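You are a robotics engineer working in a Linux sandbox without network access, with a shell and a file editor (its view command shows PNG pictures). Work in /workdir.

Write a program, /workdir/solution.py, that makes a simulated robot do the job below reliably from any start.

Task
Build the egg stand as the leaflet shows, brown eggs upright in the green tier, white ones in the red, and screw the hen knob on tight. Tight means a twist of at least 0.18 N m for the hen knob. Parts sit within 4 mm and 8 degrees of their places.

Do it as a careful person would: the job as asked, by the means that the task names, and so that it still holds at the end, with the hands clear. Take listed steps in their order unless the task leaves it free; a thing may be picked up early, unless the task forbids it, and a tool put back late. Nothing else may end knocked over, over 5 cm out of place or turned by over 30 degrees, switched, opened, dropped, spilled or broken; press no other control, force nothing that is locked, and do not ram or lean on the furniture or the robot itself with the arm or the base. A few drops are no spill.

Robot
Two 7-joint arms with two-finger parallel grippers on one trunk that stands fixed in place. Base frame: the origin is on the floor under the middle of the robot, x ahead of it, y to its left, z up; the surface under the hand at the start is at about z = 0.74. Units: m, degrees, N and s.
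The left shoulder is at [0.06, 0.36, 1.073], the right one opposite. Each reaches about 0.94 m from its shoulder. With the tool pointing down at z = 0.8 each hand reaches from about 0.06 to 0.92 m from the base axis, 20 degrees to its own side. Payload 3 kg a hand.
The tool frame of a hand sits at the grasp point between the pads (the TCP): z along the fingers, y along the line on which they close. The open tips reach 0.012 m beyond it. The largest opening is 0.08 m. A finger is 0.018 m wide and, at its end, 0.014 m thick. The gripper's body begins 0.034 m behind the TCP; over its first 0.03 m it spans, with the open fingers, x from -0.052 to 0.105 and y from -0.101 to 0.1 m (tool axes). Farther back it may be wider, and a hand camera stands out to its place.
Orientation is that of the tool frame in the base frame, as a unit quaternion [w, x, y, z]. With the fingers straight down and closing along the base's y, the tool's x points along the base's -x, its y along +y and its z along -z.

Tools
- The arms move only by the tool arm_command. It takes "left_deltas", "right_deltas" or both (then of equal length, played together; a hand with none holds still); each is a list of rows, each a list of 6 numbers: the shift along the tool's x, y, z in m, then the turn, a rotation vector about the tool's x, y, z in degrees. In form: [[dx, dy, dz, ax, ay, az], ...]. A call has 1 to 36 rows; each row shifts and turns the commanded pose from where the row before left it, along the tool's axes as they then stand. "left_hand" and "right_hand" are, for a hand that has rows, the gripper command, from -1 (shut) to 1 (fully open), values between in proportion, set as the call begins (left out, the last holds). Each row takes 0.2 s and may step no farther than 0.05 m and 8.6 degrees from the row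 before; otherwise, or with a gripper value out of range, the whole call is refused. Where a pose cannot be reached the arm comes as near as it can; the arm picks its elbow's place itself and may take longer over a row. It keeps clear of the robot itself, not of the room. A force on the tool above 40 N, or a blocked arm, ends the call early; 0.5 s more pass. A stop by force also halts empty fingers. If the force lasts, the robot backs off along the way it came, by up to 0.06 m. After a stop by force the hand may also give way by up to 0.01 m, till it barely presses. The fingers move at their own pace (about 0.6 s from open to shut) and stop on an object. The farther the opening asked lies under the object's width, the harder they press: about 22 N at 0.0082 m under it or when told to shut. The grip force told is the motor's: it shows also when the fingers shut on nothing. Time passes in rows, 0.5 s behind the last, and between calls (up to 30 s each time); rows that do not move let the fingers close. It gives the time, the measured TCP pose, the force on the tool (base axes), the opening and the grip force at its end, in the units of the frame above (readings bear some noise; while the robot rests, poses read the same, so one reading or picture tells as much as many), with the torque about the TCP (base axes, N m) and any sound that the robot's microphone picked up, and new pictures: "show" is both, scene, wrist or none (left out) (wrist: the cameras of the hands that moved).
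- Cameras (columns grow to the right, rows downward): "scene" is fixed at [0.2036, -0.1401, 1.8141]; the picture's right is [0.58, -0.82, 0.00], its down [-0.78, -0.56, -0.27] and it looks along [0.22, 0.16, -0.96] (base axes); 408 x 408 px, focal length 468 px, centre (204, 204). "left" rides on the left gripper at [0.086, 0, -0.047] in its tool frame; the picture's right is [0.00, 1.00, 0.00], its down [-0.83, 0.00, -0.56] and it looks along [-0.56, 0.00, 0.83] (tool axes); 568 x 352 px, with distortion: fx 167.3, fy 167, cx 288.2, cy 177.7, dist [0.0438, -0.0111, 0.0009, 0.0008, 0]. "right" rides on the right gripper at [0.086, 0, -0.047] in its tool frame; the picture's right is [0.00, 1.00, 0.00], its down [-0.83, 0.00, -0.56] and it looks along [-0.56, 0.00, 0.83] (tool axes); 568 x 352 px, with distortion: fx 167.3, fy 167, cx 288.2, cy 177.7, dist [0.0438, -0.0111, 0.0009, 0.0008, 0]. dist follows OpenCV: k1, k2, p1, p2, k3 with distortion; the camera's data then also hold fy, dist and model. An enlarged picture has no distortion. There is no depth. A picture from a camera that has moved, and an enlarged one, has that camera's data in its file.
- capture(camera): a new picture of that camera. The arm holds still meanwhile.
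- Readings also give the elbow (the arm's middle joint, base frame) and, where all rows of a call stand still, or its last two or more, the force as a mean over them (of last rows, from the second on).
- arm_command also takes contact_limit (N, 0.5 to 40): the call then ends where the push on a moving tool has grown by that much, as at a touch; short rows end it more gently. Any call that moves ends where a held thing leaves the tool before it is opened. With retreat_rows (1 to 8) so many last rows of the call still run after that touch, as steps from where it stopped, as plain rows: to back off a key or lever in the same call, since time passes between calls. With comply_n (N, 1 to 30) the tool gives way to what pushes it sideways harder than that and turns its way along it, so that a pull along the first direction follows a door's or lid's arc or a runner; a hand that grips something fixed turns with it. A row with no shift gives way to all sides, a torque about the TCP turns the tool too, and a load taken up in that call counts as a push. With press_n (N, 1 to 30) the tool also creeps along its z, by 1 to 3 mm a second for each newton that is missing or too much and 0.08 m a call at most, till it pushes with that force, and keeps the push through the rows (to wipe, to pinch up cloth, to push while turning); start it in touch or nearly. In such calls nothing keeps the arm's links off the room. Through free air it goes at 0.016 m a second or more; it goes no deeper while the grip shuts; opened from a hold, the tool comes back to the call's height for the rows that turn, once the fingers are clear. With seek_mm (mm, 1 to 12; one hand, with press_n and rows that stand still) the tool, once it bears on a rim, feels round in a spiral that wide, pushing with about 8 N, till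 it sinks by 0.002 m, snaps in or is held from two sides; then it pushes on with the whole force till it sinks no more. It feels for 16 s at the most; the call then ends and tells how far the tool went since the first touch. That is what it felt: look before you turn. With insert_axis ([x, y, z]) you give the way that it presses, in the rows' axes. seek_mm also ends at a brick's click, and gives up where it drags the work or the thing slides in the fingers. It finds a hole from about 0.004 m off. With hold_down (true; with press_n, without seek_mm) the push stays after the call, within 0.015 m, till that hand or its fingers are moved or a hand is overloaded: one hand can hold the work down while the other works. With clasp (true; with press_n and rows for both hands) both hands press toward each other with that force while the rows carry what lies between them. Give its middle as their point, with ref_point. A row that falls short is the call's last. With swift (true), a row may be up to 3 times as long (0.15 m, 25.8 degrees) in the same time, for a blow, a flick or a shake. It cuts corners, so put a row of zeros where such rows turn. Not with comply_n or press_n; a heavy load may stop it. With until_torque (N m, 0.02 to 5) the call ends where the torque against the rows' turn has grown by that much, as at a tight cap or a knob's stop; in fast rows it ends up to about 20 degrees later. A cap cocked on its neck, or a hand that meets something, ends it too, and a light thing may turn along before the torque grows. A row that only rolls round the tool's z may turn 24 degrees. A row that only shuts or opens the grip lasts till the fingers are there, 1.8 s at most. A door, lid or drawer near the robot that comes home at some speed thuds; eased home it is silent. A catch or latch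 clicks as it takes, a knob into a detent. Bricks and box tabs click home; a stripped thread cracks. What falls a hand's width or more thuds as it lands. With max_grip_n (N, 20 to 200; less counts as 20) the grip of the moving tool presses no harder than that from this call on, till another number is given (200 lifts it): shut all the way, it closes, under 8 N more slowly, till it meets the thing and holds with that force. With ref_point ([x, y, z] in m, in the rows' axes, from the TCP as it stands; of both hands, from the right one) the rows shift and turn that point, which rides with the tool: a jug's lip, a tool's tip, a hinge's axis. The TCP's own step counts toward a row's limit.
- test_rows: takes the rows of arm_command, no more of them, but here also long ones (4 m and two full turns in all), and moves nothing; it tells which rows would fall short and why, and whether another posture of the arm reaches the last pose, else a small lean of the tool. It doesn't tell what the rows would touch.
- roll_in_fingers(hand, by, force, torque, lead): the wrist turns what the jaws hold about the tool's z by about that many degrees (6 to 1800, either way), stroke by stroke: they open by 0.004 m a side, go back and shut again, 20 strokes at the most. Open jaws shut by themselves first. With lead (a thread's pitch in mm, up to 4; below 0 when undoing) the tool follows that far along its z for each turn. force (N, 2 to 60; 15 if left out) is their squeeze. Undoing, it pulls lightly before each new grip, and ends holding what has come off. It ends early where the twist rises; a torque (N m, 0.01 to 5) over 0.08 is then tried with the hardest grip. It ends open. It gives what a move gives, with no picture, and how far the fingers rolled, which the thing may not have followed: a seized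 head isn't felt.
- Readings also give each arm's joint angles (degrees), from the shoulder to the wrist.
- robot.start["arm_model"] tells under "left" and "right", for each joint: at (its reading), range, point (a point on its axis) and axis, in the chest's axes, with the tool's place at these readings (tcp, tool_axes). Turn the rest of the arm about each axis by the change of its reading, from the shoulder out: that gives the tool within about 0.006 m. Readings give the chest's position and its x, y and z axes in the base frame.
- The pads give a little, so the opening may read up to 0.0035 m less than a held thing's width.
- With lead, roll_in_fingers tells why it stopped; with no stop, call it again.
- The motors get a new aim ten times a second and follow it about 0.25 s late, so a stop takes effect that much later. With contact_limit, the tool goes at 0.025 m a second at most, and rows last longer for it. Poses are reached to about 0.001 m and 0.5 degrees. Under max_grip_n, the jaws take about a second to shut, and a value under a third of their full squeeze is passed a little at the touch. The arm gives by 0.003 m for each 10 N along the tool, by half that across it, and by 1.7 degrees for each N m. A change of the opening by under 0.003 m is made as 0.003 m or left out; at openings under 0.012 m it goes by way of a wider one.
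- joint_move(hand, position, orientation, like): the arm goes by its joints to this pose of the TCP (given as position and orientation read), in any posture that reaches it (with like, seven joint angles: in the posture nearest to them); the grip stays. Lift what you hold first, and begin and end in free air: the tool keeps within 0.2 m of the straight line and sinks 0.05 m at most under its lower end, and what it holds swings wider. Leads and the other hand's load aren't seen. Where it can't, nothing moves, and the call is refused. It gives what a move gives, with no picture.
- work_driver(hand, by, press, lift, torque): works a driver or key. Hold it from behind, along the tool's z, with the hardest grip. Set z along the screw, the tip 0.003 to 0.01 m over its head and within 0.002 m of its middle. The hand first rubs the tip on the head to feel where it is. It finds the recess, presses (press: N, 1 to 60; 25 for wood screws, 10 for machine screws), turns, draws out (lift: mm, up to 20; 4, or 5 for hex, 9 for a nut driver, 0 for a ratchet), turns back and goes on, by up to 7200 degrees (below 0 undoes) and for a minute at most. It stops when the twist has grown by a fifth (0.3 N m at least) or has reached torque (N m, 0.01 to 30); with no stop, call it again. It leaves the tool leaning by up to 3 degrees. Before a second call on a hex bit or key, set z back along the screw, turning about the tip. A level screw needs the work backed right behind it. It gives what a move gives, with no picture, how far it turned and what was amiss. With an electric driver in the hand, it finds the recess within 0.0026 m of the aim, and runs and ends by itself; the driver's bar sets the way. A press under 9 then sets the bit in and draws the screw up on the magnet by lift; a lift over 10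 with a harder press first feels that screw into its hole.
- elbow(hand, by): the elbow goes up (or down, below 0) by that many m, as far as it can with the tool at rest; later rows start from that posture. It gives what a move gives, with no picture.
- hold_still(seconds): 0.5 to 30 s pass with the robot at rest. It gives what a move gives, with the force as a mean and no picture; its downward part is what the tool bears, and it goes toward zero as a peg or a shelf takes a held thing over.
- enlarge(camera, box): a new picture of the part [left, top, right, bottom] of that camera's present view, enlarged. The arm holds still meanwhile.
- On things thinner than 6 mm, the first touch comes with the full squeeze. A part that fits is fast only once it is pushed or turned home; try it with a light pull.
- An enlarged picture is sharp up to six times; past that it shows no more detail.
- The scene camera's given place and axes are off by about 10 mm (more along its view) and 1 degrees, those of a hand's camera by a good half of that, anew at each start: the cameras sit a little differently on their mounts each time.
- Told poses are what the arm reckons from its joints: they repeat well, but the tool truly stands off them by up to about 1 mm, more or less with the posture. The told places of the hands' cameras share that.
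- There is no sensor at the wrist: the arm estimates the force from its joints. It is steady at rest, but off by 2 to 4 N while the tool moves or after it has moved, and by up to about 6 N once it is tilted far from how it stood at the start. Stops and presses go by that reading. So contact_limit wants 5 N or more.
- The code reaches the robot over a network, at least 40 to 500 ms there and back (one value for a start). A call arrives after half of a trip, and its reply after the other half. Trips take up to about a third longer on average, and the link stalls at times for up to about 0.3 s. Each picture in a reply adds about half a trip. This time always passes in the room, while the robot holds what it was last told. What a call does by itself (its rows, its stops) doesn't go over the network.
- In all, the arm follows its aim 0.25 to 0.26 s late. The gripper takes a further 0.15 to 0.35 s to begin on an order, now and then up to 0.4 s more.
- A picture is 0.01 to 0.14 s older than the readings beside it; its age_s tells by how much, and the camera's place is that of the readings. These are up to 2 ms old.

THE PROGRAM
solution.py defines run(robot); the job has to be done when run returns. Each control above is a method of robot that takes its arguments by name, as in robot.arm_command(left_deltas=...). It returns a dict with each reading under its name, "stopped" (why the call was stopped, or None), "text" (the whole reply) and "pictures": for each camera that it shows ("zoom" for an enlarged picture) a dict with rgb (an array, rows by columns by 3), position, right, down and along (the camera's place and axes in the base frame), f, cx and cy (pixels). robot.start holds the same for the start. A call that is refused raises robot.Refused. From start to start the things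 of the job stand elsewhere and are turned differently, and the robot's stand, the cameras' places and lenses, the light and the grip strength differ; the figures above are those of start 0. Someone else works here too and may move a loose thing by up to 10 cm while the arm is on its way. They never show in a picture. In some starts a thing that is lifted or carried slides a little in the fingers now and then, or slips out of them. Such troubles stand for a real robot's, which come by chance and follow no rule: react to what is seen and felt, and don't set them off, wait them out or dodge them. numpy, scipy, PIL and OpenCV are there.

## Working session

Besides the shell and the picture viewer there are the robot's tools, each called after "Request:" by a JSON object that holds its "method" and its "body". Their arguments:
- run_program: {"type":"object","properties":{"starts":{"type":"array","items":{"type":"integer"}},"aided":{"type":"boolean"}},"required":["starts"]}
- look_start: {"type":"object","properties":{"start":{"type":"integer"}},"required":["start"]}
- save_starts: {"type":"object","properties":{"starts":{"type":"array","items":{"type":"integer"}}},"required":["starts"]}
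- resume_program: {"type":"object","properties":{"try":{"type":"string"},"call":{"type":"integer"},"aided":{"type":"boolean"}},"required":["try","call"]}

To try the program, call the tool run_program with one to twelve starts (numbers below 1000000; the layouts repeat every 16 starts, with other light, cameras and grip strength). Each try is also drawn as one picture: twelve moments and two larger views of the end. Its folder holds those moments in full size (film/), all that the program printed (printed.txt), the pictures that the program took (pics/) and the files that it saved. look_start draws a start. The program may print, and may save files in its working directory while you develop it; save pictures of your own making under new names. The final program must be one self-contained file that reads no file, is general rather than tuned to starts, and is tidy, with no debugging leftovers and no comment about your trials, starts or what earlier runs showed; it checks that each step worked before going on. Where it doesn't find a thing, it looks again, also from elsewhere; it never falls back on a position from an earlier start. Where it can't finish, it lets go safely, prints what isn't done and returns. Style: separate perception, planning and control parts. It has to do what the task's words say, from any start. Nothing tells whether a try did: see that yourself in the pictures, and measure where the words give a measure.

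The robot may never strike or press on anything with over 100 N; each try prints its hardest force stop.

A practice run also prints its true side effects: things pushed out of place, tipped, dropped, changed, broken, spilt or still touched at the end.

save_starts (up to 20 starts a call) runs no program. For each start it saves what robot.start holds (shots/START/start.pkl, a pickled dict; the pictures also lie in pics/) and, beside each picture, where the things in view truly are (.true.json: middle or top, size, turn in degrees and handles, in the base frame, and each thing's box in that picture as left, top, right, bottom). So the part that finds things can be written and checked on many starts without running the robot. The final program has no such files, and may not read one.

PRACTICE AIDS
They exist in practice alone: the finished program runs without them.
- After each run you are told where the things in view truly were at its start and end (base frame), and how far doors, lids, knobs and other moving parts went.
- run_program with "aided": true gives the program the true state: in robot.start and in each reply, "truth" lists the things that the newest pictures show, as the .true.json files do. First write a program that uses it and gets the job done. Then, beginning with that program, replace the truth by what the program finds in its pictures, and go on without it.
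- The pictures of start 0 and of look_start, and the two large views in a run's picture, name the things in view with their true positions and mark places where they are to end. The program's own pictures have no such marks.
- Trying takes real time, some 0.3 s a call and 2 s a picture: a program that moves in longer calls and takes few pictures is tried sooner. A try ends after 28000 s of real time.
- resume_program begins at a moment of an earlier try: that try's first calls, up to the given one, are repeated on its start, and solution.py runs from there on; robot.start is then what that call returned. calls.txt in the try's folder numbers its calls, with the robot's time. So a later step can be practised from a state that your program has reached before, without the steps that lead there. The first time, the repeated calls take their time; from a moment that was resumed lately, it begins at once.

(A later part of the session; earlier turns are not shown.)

```bash
cd /workdir; wc -l src/*.py; cat src/00_head.py src/10_models.py
```

```text
  155 src/00_head.py
  142 src/10_models.py
  296 src/20_perception.py
  421 src/25_finding.py
  462 src/30_planning.py
  132 src/40_control.py
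  346 src/50_job.py
 1954 total
"""Builds the egg stand: collar, green tier, brown eggs, long collar, red tier, white eggs, collar, hen.

Lengths are in metres. A pose is a 4 x 4 matrix. A part's own frame has its origin in the middle
of its underside and z along its axis.
"""
from dataclasses import dataclass, replace
from functools import cached_property
from itertools import combinations, product

import cv2
import numpy as np
from scipy import ndimage
from scipy.spatial.transform import Rotation

MM = 0.001
HANDS = ("left", "right")
UP = np.array([0.0, 0.0, 1.0])


# ======================================================================================
# Geometry
# ======================================================================================

def turn(vector):
    """Rotation matrix of a rotation vector (radians)."""
    return cv2.Rodrigues(np.array(vector, float))[0]


def turn_vector(matrix):
    return Rotation.from_matrix(matrix).as_rotvec()


def about(axis, degrees):
    return turn(np.eye(3)["xyz".index(axis)] * np.radians(degrees))


def make_pose(position=(0, 0, 0), rotation=np.eye(3)):
    pose = np.eye(4)
    pose[:3, :3], pose[:3, 3] = rotation, position
    return pose


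def invert(pose):
    return make_pose(-pose[:3, :3].T @ pose[:3, 3], pose[:3, :3].T)


def apply(pose, points):
    return np.asarray(points) @ pose[:3, :3].T + pose[:3, 3]


def shifted(pose, shift):
    return make_pose(pose[:3, 3] + shift, pose[:3, :3])


def at_height(pose, z):
    return shifted(pose, UP * (z - pose[2, 3]))


def heading(pose):
    """Direction of a pose's x axis about the vertical, in degrees."""
    return np.degrees(np.arctan2(pose[1, 0], pose[0, 0]))


def tilt(pose):
    """Angle between a pose's z axis and the vertical, in degrees."""
    return np.degrees(np.arccos(np.clip(pose[2, 2], -1, 1)))


def distance(a, b):
    return np.linalg.norm(a[:3, 3] - b[:3, 3])


def angle_between(a, b):
    return np.degrees(np.linalg.norm(turn_vector(a[:3, :3].T @ b[:3, :3])))


def between(a, b, step, step_degrees):
    """Evenly spaced poses from just after a up to b."""
    count = int(max(1, np.ceil(distance(a, b) / step), np.ceil(angle_between(a, b) / step_degrees)))
    swing = turn_vector(a[:3, :3].T @ b[:3, :3])
    return [make_pose(a[:3, 3] + t * (b[:3, 3] - a[:3, 3]), a[:3, :3] @ turn(t * swing))
            for t in np.arange(1, count + 1) / count]


def tool_down(yaw=0.0, lean=0.0):
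    """Fingers down and the camera looking towards `yaw`; a lean above 0 lifts the camera's side."""
    return about("z", yaw) @ about("y", lean) @ np.diag([-1.0, 1.0, -1.0])


class Chain:
    """Kinematics of one arm, for many postures at once."""

    def __init__(self, model, chest):
        self.zero = np.radians(model["at"])
        self.limits = np.radians(model["range"])
        self.points = apply(chest, model["point"])
        axes = np.array(model["axis"]) @ chest[:3, :3].T
        self.axes = axes / np.linalg.norm(axes, axis=1, keepdims=True)
        self.twists = np.zeros((7, 4, 4))
        self.twists[:, :3, :3] = np.cross(np.eye(3), self.axes[:, None])
        self.twists[:, :3, 3] = np.cross(self.points, self.axes)
        tool = Rotation.from_matrix(np.array(model["tool_axes"]).T).as_matrix()
        self.tool = chest @ make_pose(model["tcp"], tool)
        self.shoulder = self.points[0]
        self.roll_sense = np.sign(self.axes[6] @ self.tool[:3, 2])

    def forward(self, joints):
        """Tool poses, and each joint's point and axis."""
        joints = np.atleast_2d(joints)
        angles = (joints - self.zero)[..., None, None]
        frames = np.eye(4) + np.sin(angles) * self.twists + (1 - np.cos(angles)) * (self.twists @ self.twists)
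        for joint in range(1, 7):
            frames[:, joint] = frames[:, joint - 1] @ frames[:, joint]
        points = (frames[..., :3, :3] @ self.points[..., None])[..., 0] + frames[..., :3, 3]
        return frames[:, 6] @ self.tool, points, (frames[..., :3, :3] @ self.axes[..., None])[..., 0]

    def solve(self, poses, spare=True):
        """Elbow-up postures for the poses, and a cost for each: infinite where out of reach or without room to spare."""
        poses = np.reshape(poses, (-1, 4, 4))
        way = poses[:, :3, 3] - 0.2 * poses[:, :3, 2] - self.shoulder
        joints = np.tile(np.radians([0.0, 15, 0, 115, 0, 55, 0]), (len(poses), 1))
        joints[:, 0] = np.arctan2(way[:, 1], way[:, 0]) * np.sign(self.axes[0, 2])
        low, high = self.limits.T
        for _ in range(24):
            tool, points, axes = self.forward(joints)
            twist = (tool[:, :3, :3].transpose(0, 2, 1) @ poses[:, :3, :3])
            roll = np.arctan2(twist[:, 1, 0] - twist[:, 0, 1], twist[:, 0, 0] + twist[:, 1, 1])
            joints[:, 6] += roll * self.roll_sense
            error = np.hstack([poses[:, :3, 3] - tool[:, :3, 3],
                               0.3 * np.cross(tool[:, :3, 2], poses[:, :3, 2])])
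            if np.abs(error).max(initial=0) < 0.1 * MM:
                break
            swing = axes - (axes @ tool[:, :3, 2:3]) * tool[:, None, :3, 2]
            jacobian = np.concatenate([np.cross(axes, tool[:, None, :3, 3] - points), 0.3 * swing], 2)
            jacobian = jacobian[:, :6].transpose(0, 2, 1)
            normal = jacobian.transpose(0, 2, 1) @ jacobian + np.diag([1e-4, 1e-4, 1.0, 1e-4, 1e-4, 1e-4])
            step = np.linalg.solve(normal, jacobian.transpose(0, 2, 1) @ error[..., None])[..., 0]
            step[:, 2] = 0
            step *= 0.35 / np.maximum(0.35, np.abs(step).max(1, keepdims=True))
            joints[:, :6] = np.clip(joints[:, :6] + step, low[:6], high[:6])
        middle = (low[6] + high[6]) / 2
        joints[:, 6] = (joints[:, 6] - middle + np.pi) % (2 * np.pi) - np.pi + middle
        cost = self.strain(joints) if spare else np.zeros(len(joints))
        cost[np.linalg.norm(error, axis=1) > 2 * MM] = np.inf
        return joints, cost

    def strain(self, joints):
        """How near a posture is to a joint's end, a stretched elbow or a straight wrist."""
        angles = np.degrees(joints)
        low, high = np.degrees(self.limits.T)
        room = np.minimum(angles - low, high - angles)
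        cost = np.clip(1 - room / 25, 0, None).sum(1)
        cost += np.clip((60 - angles[:, 3]) / 20, 0, None) + np.clip((20 - angles[:, 5]) / 15, 0, None)
        cost[(room.min(1) < 6) | (room[:, 6] < 12) | (angles[:, 3] < 38)] = np.inf
        return cost


# ======================================================================================
# Models of the things (sizes in millimetres)
# ======================================================================================

def lathe(profile, sides=24, at=(0, 0, 0), rotation=np.eye(3), stretch=(1, 1, 1)):
    """A closed (radius, height) outline swept round z, as a grid of corner points.

    With four sides the radius is half the width across the flats.
    """
    radius, height = np.array(profile, float).T
    radius = np.maximum(radius, 0.001) * (np.sqrt(2) if sides == 4 else 1)
    angle = (np.arange(sides) + 0.5) * 2 * np.pi / sides
    grid = np.stack([np.outer(radius, np.cos(angle)), np.outer(radius, np.sin(angle)),
                     np.outer(height, np.ones(sides))], -1)
    return ((grid * stretch) @ rotation.T + at) * MM


def tube(inner, outer, low, high):
    return [(inner, low), (outer, low), (outer, high), (inner, high)]


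def block(size, at, rotation=np.eye(3)):
    return lathe(tube(0, 0.5, -0.5, 0.5), 4, at, rotation, size)


def plate(corners, thickness):
    """A convex plate in the x-z plane, its corners given clockwise."""
    x, z = np.array(corners, float).T
    rim, across = np.column_stack([x, 0 * x, z]), np.array([0, thickness / 2, 0])
    middle = rim.mean(0) + (rim - rim.mean(0)) * 1e-4
    return np.stack([middle - across, rim - across, rim + across, middle + across]) * MM


def ball(size, at):
    angle = np.linspace(0, np.pi, 11)
    return lathe(np.column_stack([np.sin(angle), -np.cos(angle)]) / 2, 20, at, stretch=size)


class Shape:
    """A solid made of swept pieces: its flat faces, their edges, and points spread over it."""

    def __init__(self, *grids, spacing=3 * MM):
        faces, edges, sides = [], [], []
        for grid in grids:
            number = sum(map(len, faces)) + np.arange(grid[..., 0].size).reshape(grid.shape[:2])
            along, across = np.roll(grid, -1, 1), np.roll(grid, -1, 0)
            faces.append(np.stack([grid, along, np.roll(along, -1, 0), across], 2).reshape(-1, 4, 3))
            for axis, end in enumerate((along, across)):
                edges.append(np.stack([grid, end], 2).reshape(-1, 2, 3))
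                sides.append(np.stack([number, np.roll(number, 1, axis)], 2).reshape(-1, 2))
        faces, edges, sides = map(np.concatenate, (faces, edges, sides))
        normals = np.cross(faces[:, 2] - faces[:, 0], faces[:, 3] - faces[:, 1])
        width = np.linalg.norm(faces[:, [1, 2]] - faces[:, [0, 3]], axis=2).max(1)
        real = width > 0.6 * MM
        keep = real[sides].all(1) & (np.linalg.norm(edges[:, 1] - edges[:, 0], axis=1) > 0.6 * MM)
        self.faces = faces[real]
        self.normals = normals[real] / np.linalg.norm(normals[real], axis=1, keepdims=True)
        self.levels = (self.normals * self.faces[:, 0]).sum(1)
        self.edges, self.sides = edges[keep], (np.cumsum(real) - 1)[sides[keep]]
        self.sharp = np.prod(self.normals[self.sides], 1).sum(1) < 0.8
        self.corners = np.unique(self.faces.reshape(-1, 3).round(6), axis=0)
        self.middle = (self.corners.min(0) + self.corners.max(0)) / 2
        self.radius = np.linalg.norm(self.corners - self.middle, axis=1).max()
        self.points = self.spread(spacing)

    def spread(self, spacing):
        points = []
        for a, b, c, d in self.faces:
            u, v = (np.linspace(0, 1, 2 + int(max(np.linalg.norm(p), np.linalg.norm(q)) / spacing))
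                    for p, q in ((b - a, c - d), (d - a, c - b)))
            near, far = a + np.outer(u, b - a), d + np.outer(u, c - d)
            points.append((near + v[:, None, None] * (far - near)).reshape(-1, 3))
        points = np.concatenate(points)
        points = np.concatenate([self.corners, points])
        return points[np.unique(np.round(points / spacing), axis=0, return_index=True)[1]]


def collar_shape(height):
    return Shape(lathe([(10.5, 0), (14.5, 0), (14.5, height), (10.5, height), (8.8, height - 2), (8.8, 2)], 32))


def tier_shape(reach, first_arm):
    pieces = [lathe(tube(6.4, 14, 0, 24), 4)]
    for arm in range(4):
        way = about("z", first_arm + 90 * arm)
        pieces.append(lathe(tube(17.4, 23.5, 0, 5.7), 32, way @ (reach, 0, 0)))
        pieces.append(block((reach - 32, 9.8, 5.4), way @ ((reach - 10) / 2, 0, 2.7), way))
    return Shape(*pieces)


EGG = Shape(lathe([(0, 0), (8, 0), (12.9, 4), (18.3, 10.5), (20.5, 18), (21.3, 25), (20.3, 33), (17.4, 41.5),
                   (13.3, 49), (8.2, 54), (0, 56)], 32))
SHORT_COLLAR, LONG_COLLAR = collar_shape(18), collar_shape(40)
GREEN_TIER, RED_TIER = tier_shape(64, 0), tier_shape(54, 45)
FOOT = Shape(lathe([(0, 0), (62, 0), (62, 4), (14, 18), (0, 18)], 64),
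             lathe([(0, 17), (5.9, 17), (5.9, 133), (3, 140), (0, 140)], 4),
             lathe([(0, 139), (3.9, 139), (3.9, 154.6), (3.2, 155.6), (0, 155.6)], 16))
HEN = Shape(lathe([(4, 0), (13, 0), (13, 16), (10.9, 19), (4, 19)]),
            ball((40, 27, 24.7), (0, 0, 29.2)),
            lathe([(0, 32), (6.5, 32), (6.5, 47), (3, 53), (0, 53.5)], 16, (12, 0, 0)),
            plate([(7.5, 51), (7.5, 56.2), (12, 58.6), (16.5, 56.2), (16.5, 51)], 3),
            lathe([(0, 0), (2.2, 0), (0.8, 4.5), (0, 4.5)], 6, (17.8, 0, 46.5), about("y", 90)),
            plate([(-20, 33), (-23.2, 51), (-17.8, 51), (-9.6, 39)], 5.7))
BOARD_SIZE, TRAY_SIZE, HOLE_RADIUS, HOLE_OFFSET = (318.5, 778, 9), (56, 137, 14), 17.5, 37.5
TRAYS = [(-105, -237.5), (-35, -275), (35, -237.5), (105, -275)]
BOARD = Shape(block(BOARD_SIZE, (0, 0, -4.5)), *[block(TRAY_SIZE, (x, y, 7)) for x, y in TRAYS], spacing=4 * MM)
LEAFLET = Shape(plate([(-96.5, 0), (0, 265), (96.5, 0)], 420), spacing=4 * MM)
LEAFLET_HEM = Shape(block((30, 420, 1), (-81.5, 0, 0)))

COLLARS, TIERS = (SHORT_COLLAR, LONG_COLLAR), {GREEN_TIER: "green", RED_TIER: "red"}
ROUND = (EGG, *COLLARS)
CORE = {EGG: 21 * MM, HEN: 14 * MM, SHORT_COLLAR: 11 * MM, LONG_COLLAR: 14 * MM, GREEN_TIER: 14 * MM, RED_TIER: 14 * MM}
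POST_TOP, STUD_TOP, THREAD_PITCH = 133 * MM, 156 * MM, 1.25 * MM


@dataclass(eq=False)
class Seat:
    """A part's place on the stand, in the foot's frame, and the part that was seen to sit there."""
    name: str
    shape: Shape
    colour: str
    pose: np.ndarray
    tier: object = None
    thing: object = None


def leaflet_order():
    """The seats in the leaflet's order. Opposite rings follow each other, so the tier stays level."""
    def on_post(name, shape, colour, height):
        return Seat(name, shape, colour, make_pose(UP * height * MM))

    def in_rings(tier, colour, reach, first_arm):
        return [Seat(f"{colour} egg", EGG, colour,
                     shifted(tier.pose, about("z", first_arm + arm) @ (reach, 0, -3.7) * MM), tier)
                for arm in (0, 180, 90, 270)]

    green, red = on_post("green tier", GREEN_TIER, "green", 36), on_post("red tier", RED_TIER, "red", 100)
    return [on_post("lower short collar", SHORT_COLLAR, "brown", 18), green, *in_rings(green, "brown", 64, 0),
            on_post("long collar", LONG_COLLAR, "brown", 60), red, *in_rings(red, "white", 54, 45),
            on_post("upper short collar", SHORT_COLLAR, "brown", 124), on_post("hen knob", HEN, "white", 142)]
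```

```bash
cd /workdir; cat src/40_control.py src/50_job.py
```

```text
# ======================================================================================
# Control
# ======================================================================================

class Trouble(Exception):
    """A step did not go as planned; the job looks again and tries anew."""


class Arm:
    """One arm with its gripper and camera. It keeps track of the pose last commanded."""

    def __init__(self, robot, hand):
        self.robot, self.hand = robot, hand
        start = self.reply = robot.start
        chest = make_pose(start["chest position"], np.array(start["chest axes"]).T)
        self.chain = Chain(start["arm_model"][hand], chest)
        self.aim = self.pose
        self.lens = start["pictures"][hand]
        axes = Rotation.from_matrix(np.column_stack([self.lens[name] for name in ("right", "down", "along")]))
        self.camera = Camera(invert(self.pose) @ make_pose(self.lens["position"], axes.as_matrix()))

    def reading(self, name):
        return np.array(self.reply[f"{self.hand}_{name}"])

    @property
    def pose(self):
        w, x, y, z = self.reading("orientation")
        return make_pose(self.reading("position"), Rotation.from_quat([x, y, z, w]).as_matrix())

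    @property
    def opening(self):
        return float(self.reading("gripper_width"))

    @property
    def joints(self):
        return np.radians(self.reading("joint angles"))

    def photograph(self, points=None):
        """A picture from the hand's camera: the whole one, or the part that holds the points, enlarged."""
        if points is None:
            picture = self.robot.capture(camera=self.hand)["pictures"][self.hand]
        else:
            lens, size = self.lens, np.array(self.lens["rgb"].shape[1::-1])
            rays = Sight(self.pose @ self.camera.mount, 1.0).project(points)
            rays *= 1 + lens["dist"][0] * np.minimum((rays ** 2).sum(1, keepdims=True), 2)
            pixels = np.clip(rays * lens["f"] + (lens["cx"], lens["cy"]), 0, size)
            half = size / 2 * np.clip((np.ptp(pixels, axis=0) / size).max(), 0.18, 0.98)
            middle = np.clip((pixels.min(0) + pixels.max(0)) / 2, half, size - half)
            box = [int(value) for value in (*(middle - half), *(middle + half))]
            picture = self.robot.enlarge(camera=self.hand, box=box)["pictures"]["zoom"]
        return View(picture, self.camera, self.pose, self.opening)

    def rows(self, poses):
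        rows, last = [], self.aim
        for pose in poses:
            step = invert(last) @ pose
            rows.append([*map(float, step[:3, 3]), *map(float, np.degrees(turn_vector(step[:3, :3])))])
            last = pose
        return rows

    def command(self, rows, **options):
        self.reply = self.robot.arm_command(**{f"{self.hand}_deltas": rows}, **options)
        return self.reply["stopped"]

    def move(self, *waypoints, step=0.03, step_degrees=8.0, **options):
        """Goes straight through the waypoints. Returns why it stopped early, or None."""
        poses = [self.aim]
        for waypoint in waypoints:
            if distance(poses[-1], waypoint) > 0.1 * MM or angle_between(poses[-1], waypoint) > 0.1:
                poses += between(poses[-1], waypoint, step, step_degrees)
        for first in range(1, len(poses), 36):
            batch = poses[first:first + 36]
            stopped = self.command(self.rows(batch), **options)
            self.aim = batch[-1]
            if not stopped and "out of reach" in self.reply["text"]:
                stopped = "out of reach"
            if stopped:
                self.aim = self.pose
                return stopped
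        return None

    def jump(self, pose, joints):
        """Goes by the joints to a pose in free air, in the given posture."""
        x, y, z, w = map(float, Rotation.from_matrix(pose[:3, :3]).as_quat())
        try:
            self.reply = self.robot.joint_move(hand=self.hand, position=pose[:3, 3].tolist(),
                                               orientation=[w, x, y, z], like=np.degrees(joints).tolist())
        except self.robot.Refused as refusal:
            raise Trouble(f"no way for the {self.hand} arm: {refusal}") from None
        self.aim = pose
        if self.reply["stopped"] or distance(self.pose, pose) > 5 * MM:
            self.aim = self.pose
            raise Trouble(f"the {self.hand} arm did not arrive: {self.reply['stopped']}")

    def go(self, *waypoints, **options):
        stopped = self.move(*waypoints, **options)
        if stopped:
            raise Trouble(f"the {self.hand} hand was stopped: {stopped}")

    def lower(self, goal, force, slack):
        """Feels its way down to a pose. Returns whether it came within `slack` of it before it bore on something."""
        last = np.inf
        while self.move(goal, step=0.005, contact_limit=force):
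            short = self.pose[2, 3] - goal[2, 3]
            if short < slack or short > last - 3 * MM or self.opening < 3 * MM:
                return short < slack
            last = short
            self.move(shifted(goal, UP * (short + 4 * MM)))
        return True

    def set_opening(self, width):
        """Opens the fingers to a width; with 0, shuts them with the gentlest grip."""
        self.command([[0.0] * 6], max_grip_n=20, **{f"{self.hand}_hand": float(np.clip(width / 0.04 - 1, -1, 1))})

    def press(self, force, **options):
        self.command([[0.0] * 6] * 8, press_n=force, **options)
        self.aim = at_height(self.aim, self.pose[2, 3])

    def twist(self):
        """The torque with which the hand turns what it holds about the vertical, clockwise."""
        self.reply = self.robot.hold_still(seconds=1.0)
        return float(self.reading("ft_torque")[2])

    def screw(self, axis, degrees, step_degrees, **options):
        """Turns clockwise about a vertical through a point, sinking with the thread. Returns why it stopped early."""
        start, count = self.aim, round(abs(degrees) / step_degrees)
        lead = THREAD_PITCH * (degrees > 0)
        poses = [nudged(start, -UP * lead * angle / 360, -UP * np.radians(angle), axis)
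                 for angle in np.linspace(0, degrees, count + 1)[1:]]
        return self.move(*poses, step_degrees=step_degrees + 1, **options)


# ======================================================================================
# The job
# ======================================================================================

# Where each hand first looks from (position, yaw, lean), and where it waits.
SURVEY = {"right": [((0.40, -0.20, 1.02), 0, 10), ((0.55, -0.25, 1.02), 70, 0), ((0.62, -0.05, 1.03), 0, 25),
                    ((0.52, 0.05, 1.02), -45, 0), ((0.40, 0.10, 1.02), 10, -10)],
          "left": [((0.40, 0.42, 1.02), 0, 10), ((0.55, 0.45, 1.02), -70, 0), ((0.62, 0.25, 1.03), 0, 25),
                   ((0.52, 0.20, 1.02), 70, 0), ((0.42, 0.12, 1.02), 0, -10)]}
PARKING = {"left": make_pose((0.36, 0.48, 1.12), tool_down()), "right": make_pose((0.36, -0.45, 1.12), tool_down())}
SEARCH_GRIDS = ([(x, y) for x in (-0.08, 0.14) for y in (-0.33, -0.11, 0.11, 0.33)],
                [(x, y) for x in (-0.13, 0.03, 0.19) for y in (-0.44, -0.22, 0, 0.22, 0.44)])
OPEN, HOVER = 0.08, 0.06
MOST_MOVES, MOST_TROUBLES = 50, 25
TIGHT = 0.27  # N m, with room to spare over the twist that is asked for.


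def globe(point, radius):
    """Points that span a flattened ball."""
    return point + np.array([*(about("z", yaw)[:, 0] * radius for yaw in range(0, 360, 45)), UP * min(radius, 0.035)])


class Job:
    """Builds the stand part by part: look, plan, move, check. One hand works while the other waits."""

    def __init__(self, robot):
        self.arms = {hand: Arm(robot, hand) for hand in HANDS}
        self.arm = self.arms["left"]
        self.scene = self.planner = None
        self.load = self.taken_at = self.served = self.last_seen = None
        self.tight = False

    # ---- getting about

    def travel(self, goal):
        """Takes the hand, and what it holds, to a pose by way of a safe height."""
        arm = self.arm
        path, joints = self.planner.route(arm.hand, arm.aim, goal, arm.opening, self.load)
        if not path:
            raise Trouble(f"no free way for the {arm.hand} hand")
        if self.load:
            arm.go(*path, goal)
        else:
            arm.go(path[0], step=0.04)
            arm.jump(path[-1], joints)
            arm.go(goal, step=0.04)

    def use(self, hand):
        if hand != self.arm.hand:
            self.travel(PARKING[self.arm.hand])
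            self.arm = self.arms[hand]

    # ---- looking

    def look(self, point, radius, hand=None):
        """Two enlarged pictures, from different sides, of what lies round a point."""
        hand, tools = self.planner.viewpoints(point, hand or self.arm.hand)
        if not hand:
            return []
        self.use(hand)
        if self.arm.opening < OPEN - 5 * MM:
            self.arm.go(lifted(self.arm.aim, CARRY_HEIGHT))
            self.arm.set_opening(OPEN)
        views = []
        for tool in sorted(tools, key=lambda tool: angle_between(tool, self.arm.aim)):
            self.travel(tool)
            views.append(self.arm.photograph(globe(point, radius)))
        return views

    def survey(self):
        """Finds the board, the leaflet and the foot, and learns from them how the cameras sit."""
        views = []
        for arm in self.arms.values():
            arm.go(lifted(arm.aim, 1.08))
            arm.jump(PARKING[arm.hand], arm.chain.solve(PARKING[arm.hand])[0][0])
        for hand, stations in SURVEY.items():
            arm = self.arms[hand]
            for tool in [*(make_pose(position, tool_down(yaw, lean)) for position, yaw, lean in stations), PARKING[hand]]:
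                arm.jump(tool, arm.chain.solve(tool)[0][0])
                if tool is not PARKING[hand]:
                    views.append(arm.photograph())
        self.scene = Scene(views, [self.arms[hand].camera for hand in HANDS])
        self.planner = Planner(self.scene, {hand: arm.chain for hand, arm in self.arms.items()})
        close = [view for hand in HANDS for view in self.look(self.scene.foot.middle, 0.09, hand)]
        self.scene.follow_foot(close, search=True)
        self.scene.calibrate(views + close, (3, 2, 1))
        self.scene.follow_foot(close, search=True)

    def search(self, thorough):
        """Looks for lacking parts: where one was last seen, then all over the board and round it."""
        scene = self.scene
        points = [] if self.last_seen is None else [self.last_seen]
        for grid in SEARCH_GRIDS[:1 + thorough]:
            tiles = [apply(scene.board.pose, (x, y, 0)) for x, y in grid]
            start = self.arm.aim[:3, 3] if self.last_seen is None else self.last_seen
            points += sorted(tiles, key=lambda tile: np.linalg.norm(tile - start))
        for point in points:
            if not scene.complete:
                point = np.append(point[:2], TABLE + 0.025)
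                scene.update(self.look(point, 0.15), Floorplan.round(point, 0.16))
        self.last_seen = None

    def check_stand(self):
        """Looks at the stand, above all at the seat that was served last."""
        scene, seat = self.scene, self.served
        for radius in (0.1, 0.2):
            point = scene.foot.middle if seat is None else (scene.foot.middle + scene.seated(seat).middle) / 2
            views = self.look(point, radius)
            if views and scene.follow_foot(views, search=True):
                if np.linalg.norm(scene.foot.middle - point) < 0.06:
                    scene.review_stand(views, seat)
                    return
        raise Trouble("the stand is not where it was")

    # ---- moving a part

    def approach(self, plan, views):
        """Brings the fingers down to their place at a part, after a last look from just above."""
        arm, thing = self.arm, plan.thing
        self.travel(shifted(thing.pose @ plan.grip, UP * HOVER))
        if not self.scene.confirm(thing, arm.photograph(globe(thing.middle, thing.shape.radius + 0.015)), views):
            raise Trouble("the part is not where it was")
        tool = thing.pose @ plan.grip
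        arm.set_opening(plan.opening)
        arm.go(shifted(tool, UP * (HOVER - 0.01)))
        if not arm.lower(tool, 8, 2.5 * MM):
            raise Trouble("the fingers met something on their way down")
        return tool

    def take(self, plan, views):
        arm, thing = self.arm, plan.thing
        self.taken_at = self.approach(plan, views)
        arm.set_opening(0)
        if not -7 * MM < arm.opening - plan.width < 4 * MM:
            arm.set_opening(plan.opening)
            raise Trouble("the fingers did not shut on the part")
        self.scene.loose.remove(thing)
        self.load = thing.moved(invert(arm.pose) @ thing.pose)
        arm.go(shifted(arm.aim, UP * 0.03), step=0.01)

    def line_up(self, plan):
        """Carries the part over its goal and sees how it lies in the fingers. Returns the tool pose at the goal."""
        arm, scene, seat, goal = self.arm, self.scene, plan.seat, plan.goal
        on_stand = plan.kind == "to_seat"
        rise = scene.foot.pose[2, 3] + STUD_TOP + 0.012 - goal[2, 3] if on_stand and seat.shape is not EGG else 0.04
        self.travel(shifted(goal @ invert(self.load.pose), UP * rise))
        frame = [globe(arm.pose[:3, 3], 0.035), *([globe(scene.foot.pose[:3, 3], 0.05)] if on_stand else [])]
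        view = arm.photograph(np.concatenate(frame))
        load = scene.find_in_hand(self.load, view)
        if not load or angle_between(load.pose, self.load.pose) > 25:
            raise Trouble("the part does not lie in the fingers as it should")
        self.load = load
        if on_stand:
            held, in_seat = [load.moved(arm.pose @ load.pose)], invert(scene.seated(seat).pose) @ goal
            if not scene.follow_foot([view], held):
                raise Trouble("the stand is not where it was")
            if seat.tier:
                scene.follow_tier(seat.tier, [view], held)
            goal = scene.seated(seat).pose @ in_seat
        tool = goal @ invert(load.pose)
        arm.go(shifted(tool, UP * (rise - 0.004)))
        return tool

    def let_go(self, opening):
        arm, load = self.arm, self.load
        part, self.load = load.moved(arm.pose @ load.pose), None
        arm.set_opening(opening)
        self.scene.loose.append(part)
        arm.go(shifted(arm.aim, UP * HOVER), step=0.015)

    def put(self, plan):
        """Lowers the held part to its goal; if it catches on the way, it is lifted and lined up again."""
        arm, on_post = self.arm, plan.kind == "to_seat" and plan.seat.shape is not EGG
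        for _ in range(3):
            tool = self.line_up(plan)
            if plan.kind == "to_seat":
                self.served = plan.seat
            if on_post and plan.seat.shape is HEN:
                done = self.start_hen(tool)
            elif on_post:
                done = arm.lower(tool, 7, max(3 * MM, self.scene.foot.pose[2, 3] + POST_TOP - 6 * MM - plan.goal[2, 3]))
            else:
                done = arm.lower(shifted(tool, -UP * 1.5 * MM), 5, 7 * MM)
            if arm.opening < plan.width / 2:
                raise Trouble("the part slipped out")
            if done:
                return self.let_go(plan.opening)
        raise Trouble(f"the {plan.seat.name} does not go down")

    def shove(self, plan, views):
        shift = plan.goal[:3, 3] - plan.thing.pose[:3, 3]
        tool = self.approach(plan, views)
        self.arm.move(shifted(tool, shift), step=0.005, contact_limit=10)
        plan.thing.pose = shifted(plan.thing.pose, shift * (1 - 0.01 / np.linalg.norm(shift)))
        back = shifted(self.arm.aim, -0.15 * shift)
        self.arm.go(back, shifted(back, UP * HOVER), step=0.015)

    def advance(self, seat):
        """Makes the next move towards filling a seat."""
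        scene = self.scene
        if not scene.complete:
            self.search(thorough=False)
        if not scene.like(seat):
            self.search(thorough=True)
        plan = self.planner.decide(seat) if scene.like(seat) else None
        if not plan:
            for thing in scene.like(seat):
                scene.loose.remove(thing)
            raise Trouble(f"no {seat.name} is found that a hand can take")
        thing = plan.thing
        self.last_seen = thing.middle
        views = self.look(thing.middle, thing.shape.radius + 0.04, plan.hand)
        scene.update(views, Floorplan.round(thing.middle, 0.12))
        if thing in scene.loose and scene.sits(thing, seat):
            scene.loose.remove(thing)
            seat.thing = thing
        plan = self.planner.anew(plan) if thing in scene.loose else None
        if not plan:
            return
        self.use(plan.hand)
        if plan.kind == "shove":
            return self.shove(plan, views)
        self.take(plan, views)
        self.put(plan)
        if plan.kind == "to_seat":
            self.last_seen = plan.goal[:3, 3]
            self.check_stand()

    # ---- the hen

    def start_hen(self, tool):
        """Sets the held hen on the stud and gives it half a turn. Returns whether it went on."""
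        arm, axis = self.arm, self.scene.foot.pose[:3, 3]
        entered = tool[2, 3] + 10 * MM
        arm.lower(shifted(tool, UP * 6 * MM), 7, 0.02)
        arm.press(6)
        if arm.pose[2, 3] > entered:
            arm.press(8, seek_mm=3)
            arm.aim = arm.pose
        if arm.pose[2, 3] > entered:
            return False
        arm.screw((arm.aim @ self.load.pose)[:3, 3], STROKE, 10, until_torque=0.25)
        return True

    def tighten(self):
        """Turns the hen down stroke by stroke till the twist is high enough."""
        arm, scene, seat = self.arm, self.scene, self.scene.seats[-1]
        hen = seat.thing
        plan = self.planner.tightening(hen)
        if not plan:
            raise Trouble("no hand can turn the hen")
        self.use(plan.hand)
        arm = self.arm
        self.approach(plan, [])
        axis, start = hen.pose[:3, 3], arm.aim
        for _ in range(24):
            arm.set_opening(0)
            if arm.opening < plan.width - 7 * MM:
                raise Trouble("the hen is not between the fingers")
            free = arm.twist()
            stopped = arm.screw(axis, STROKE, 10, until_torque=0.25)
            if stopped:
                self.tight = self.pull_tight(axis, free)
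            arm.set_opening(plan.opening)
            if stopped:
                break
            arm.screw(axis, -STROKE, 20)
        arm.go(shifted(arm.aim, UP * HOVER), step=0.015)
        self.check_stand()
        self.tight &= bool(seat.thing) and seat.thing.pose[2, 3] < scene.seated(seat).pose[2, 3] + 2 * MM

    def pull_tight(self, axis, free):
        """Turns on in small steps. Returns whether the twist, over its reading in a free turn, came high enough."""
        for _ in range(8):
            if self.arm.twist() - free > TIGHT:
                return True
            self.arm.screw(axis, 1, 1)
        return False

    # ---- the whole

    def recover(self):
        """Frees the hand, putting back what it holds, and gets clear."""
        arm = self.arm
        arm.aim = arm.pose
        if self.load and arm.opening < 8 * MM:
            self.load, self.last_seen = None, arm.pose[:3, 3]
        if self.load:
            try:
                self.travel(shifted(self.taken_at, UP * 0.04))
                arm.lower(shifted(self.taken_at, -UP * MM), 5, 0.02)
            finally:
                if arm.opening < 8 * MM:
                    self.load, self.last_seen = None, arm.pose[:3, 3]
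                elif distance(arm.pose, self.taken_at) < 0.02:
                    self.let_go(arm.opening + 0.012)
        elif 8 * MM < arm.opening < OPEN - 5 * MM and arm.reading("grip_force") > 8:
            arm.set_opening(arm.opening + 0.012)
        arm.go(lifted(arm.aim, CARRY_HEIGHT), step=0.02)

    def build(self):
        troubles, shaken = 0, False
        for _ in range(MOST_MOVES):
            try:
                if shaken:
                    self.recover()
                    self.check_stand()
                    shaken = False
                seat = next((seat for seat in self.scene.seats if not seat.thing), None)
                if seat:
                    self.advance(seat)
                elif not self.tight:
                    self.tighten()
                else:
                    return
            except Trouble as trouble:
                print(f"Trying again: {trouble}.")
                troubles, shaken = troubles + 1, True
                if troubles > MOST_TROUBLES:
                    return

    def finish(self):
        """Lets go, takes the hand away and tells what is not done."""
        if self.scene:
            try:
                self.recover()
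                self.travel(PARKING[self.arm.hand])
            except Trouble as trouble:
                print(f"The hand could not be cleared: {trouble}.")
        undone = [seat.name for seat in (self.scene.seats if self.scene else leaflet_order()) if not seat.thing]
        if undone or not self.tight:
            print("Not done:", ", ".join([*undone, *([] if self.tight else ["tightening the hen knob"])]))
        else:
            print("The egg stand is built and the hen knob is tight.")


def run(robot):
    job = Job(robot)
    try:
        job.survey()
        job.build()
    except Trouble as trouble:
        print(f"Stopped: {trouble}.")
    job.finish()
```

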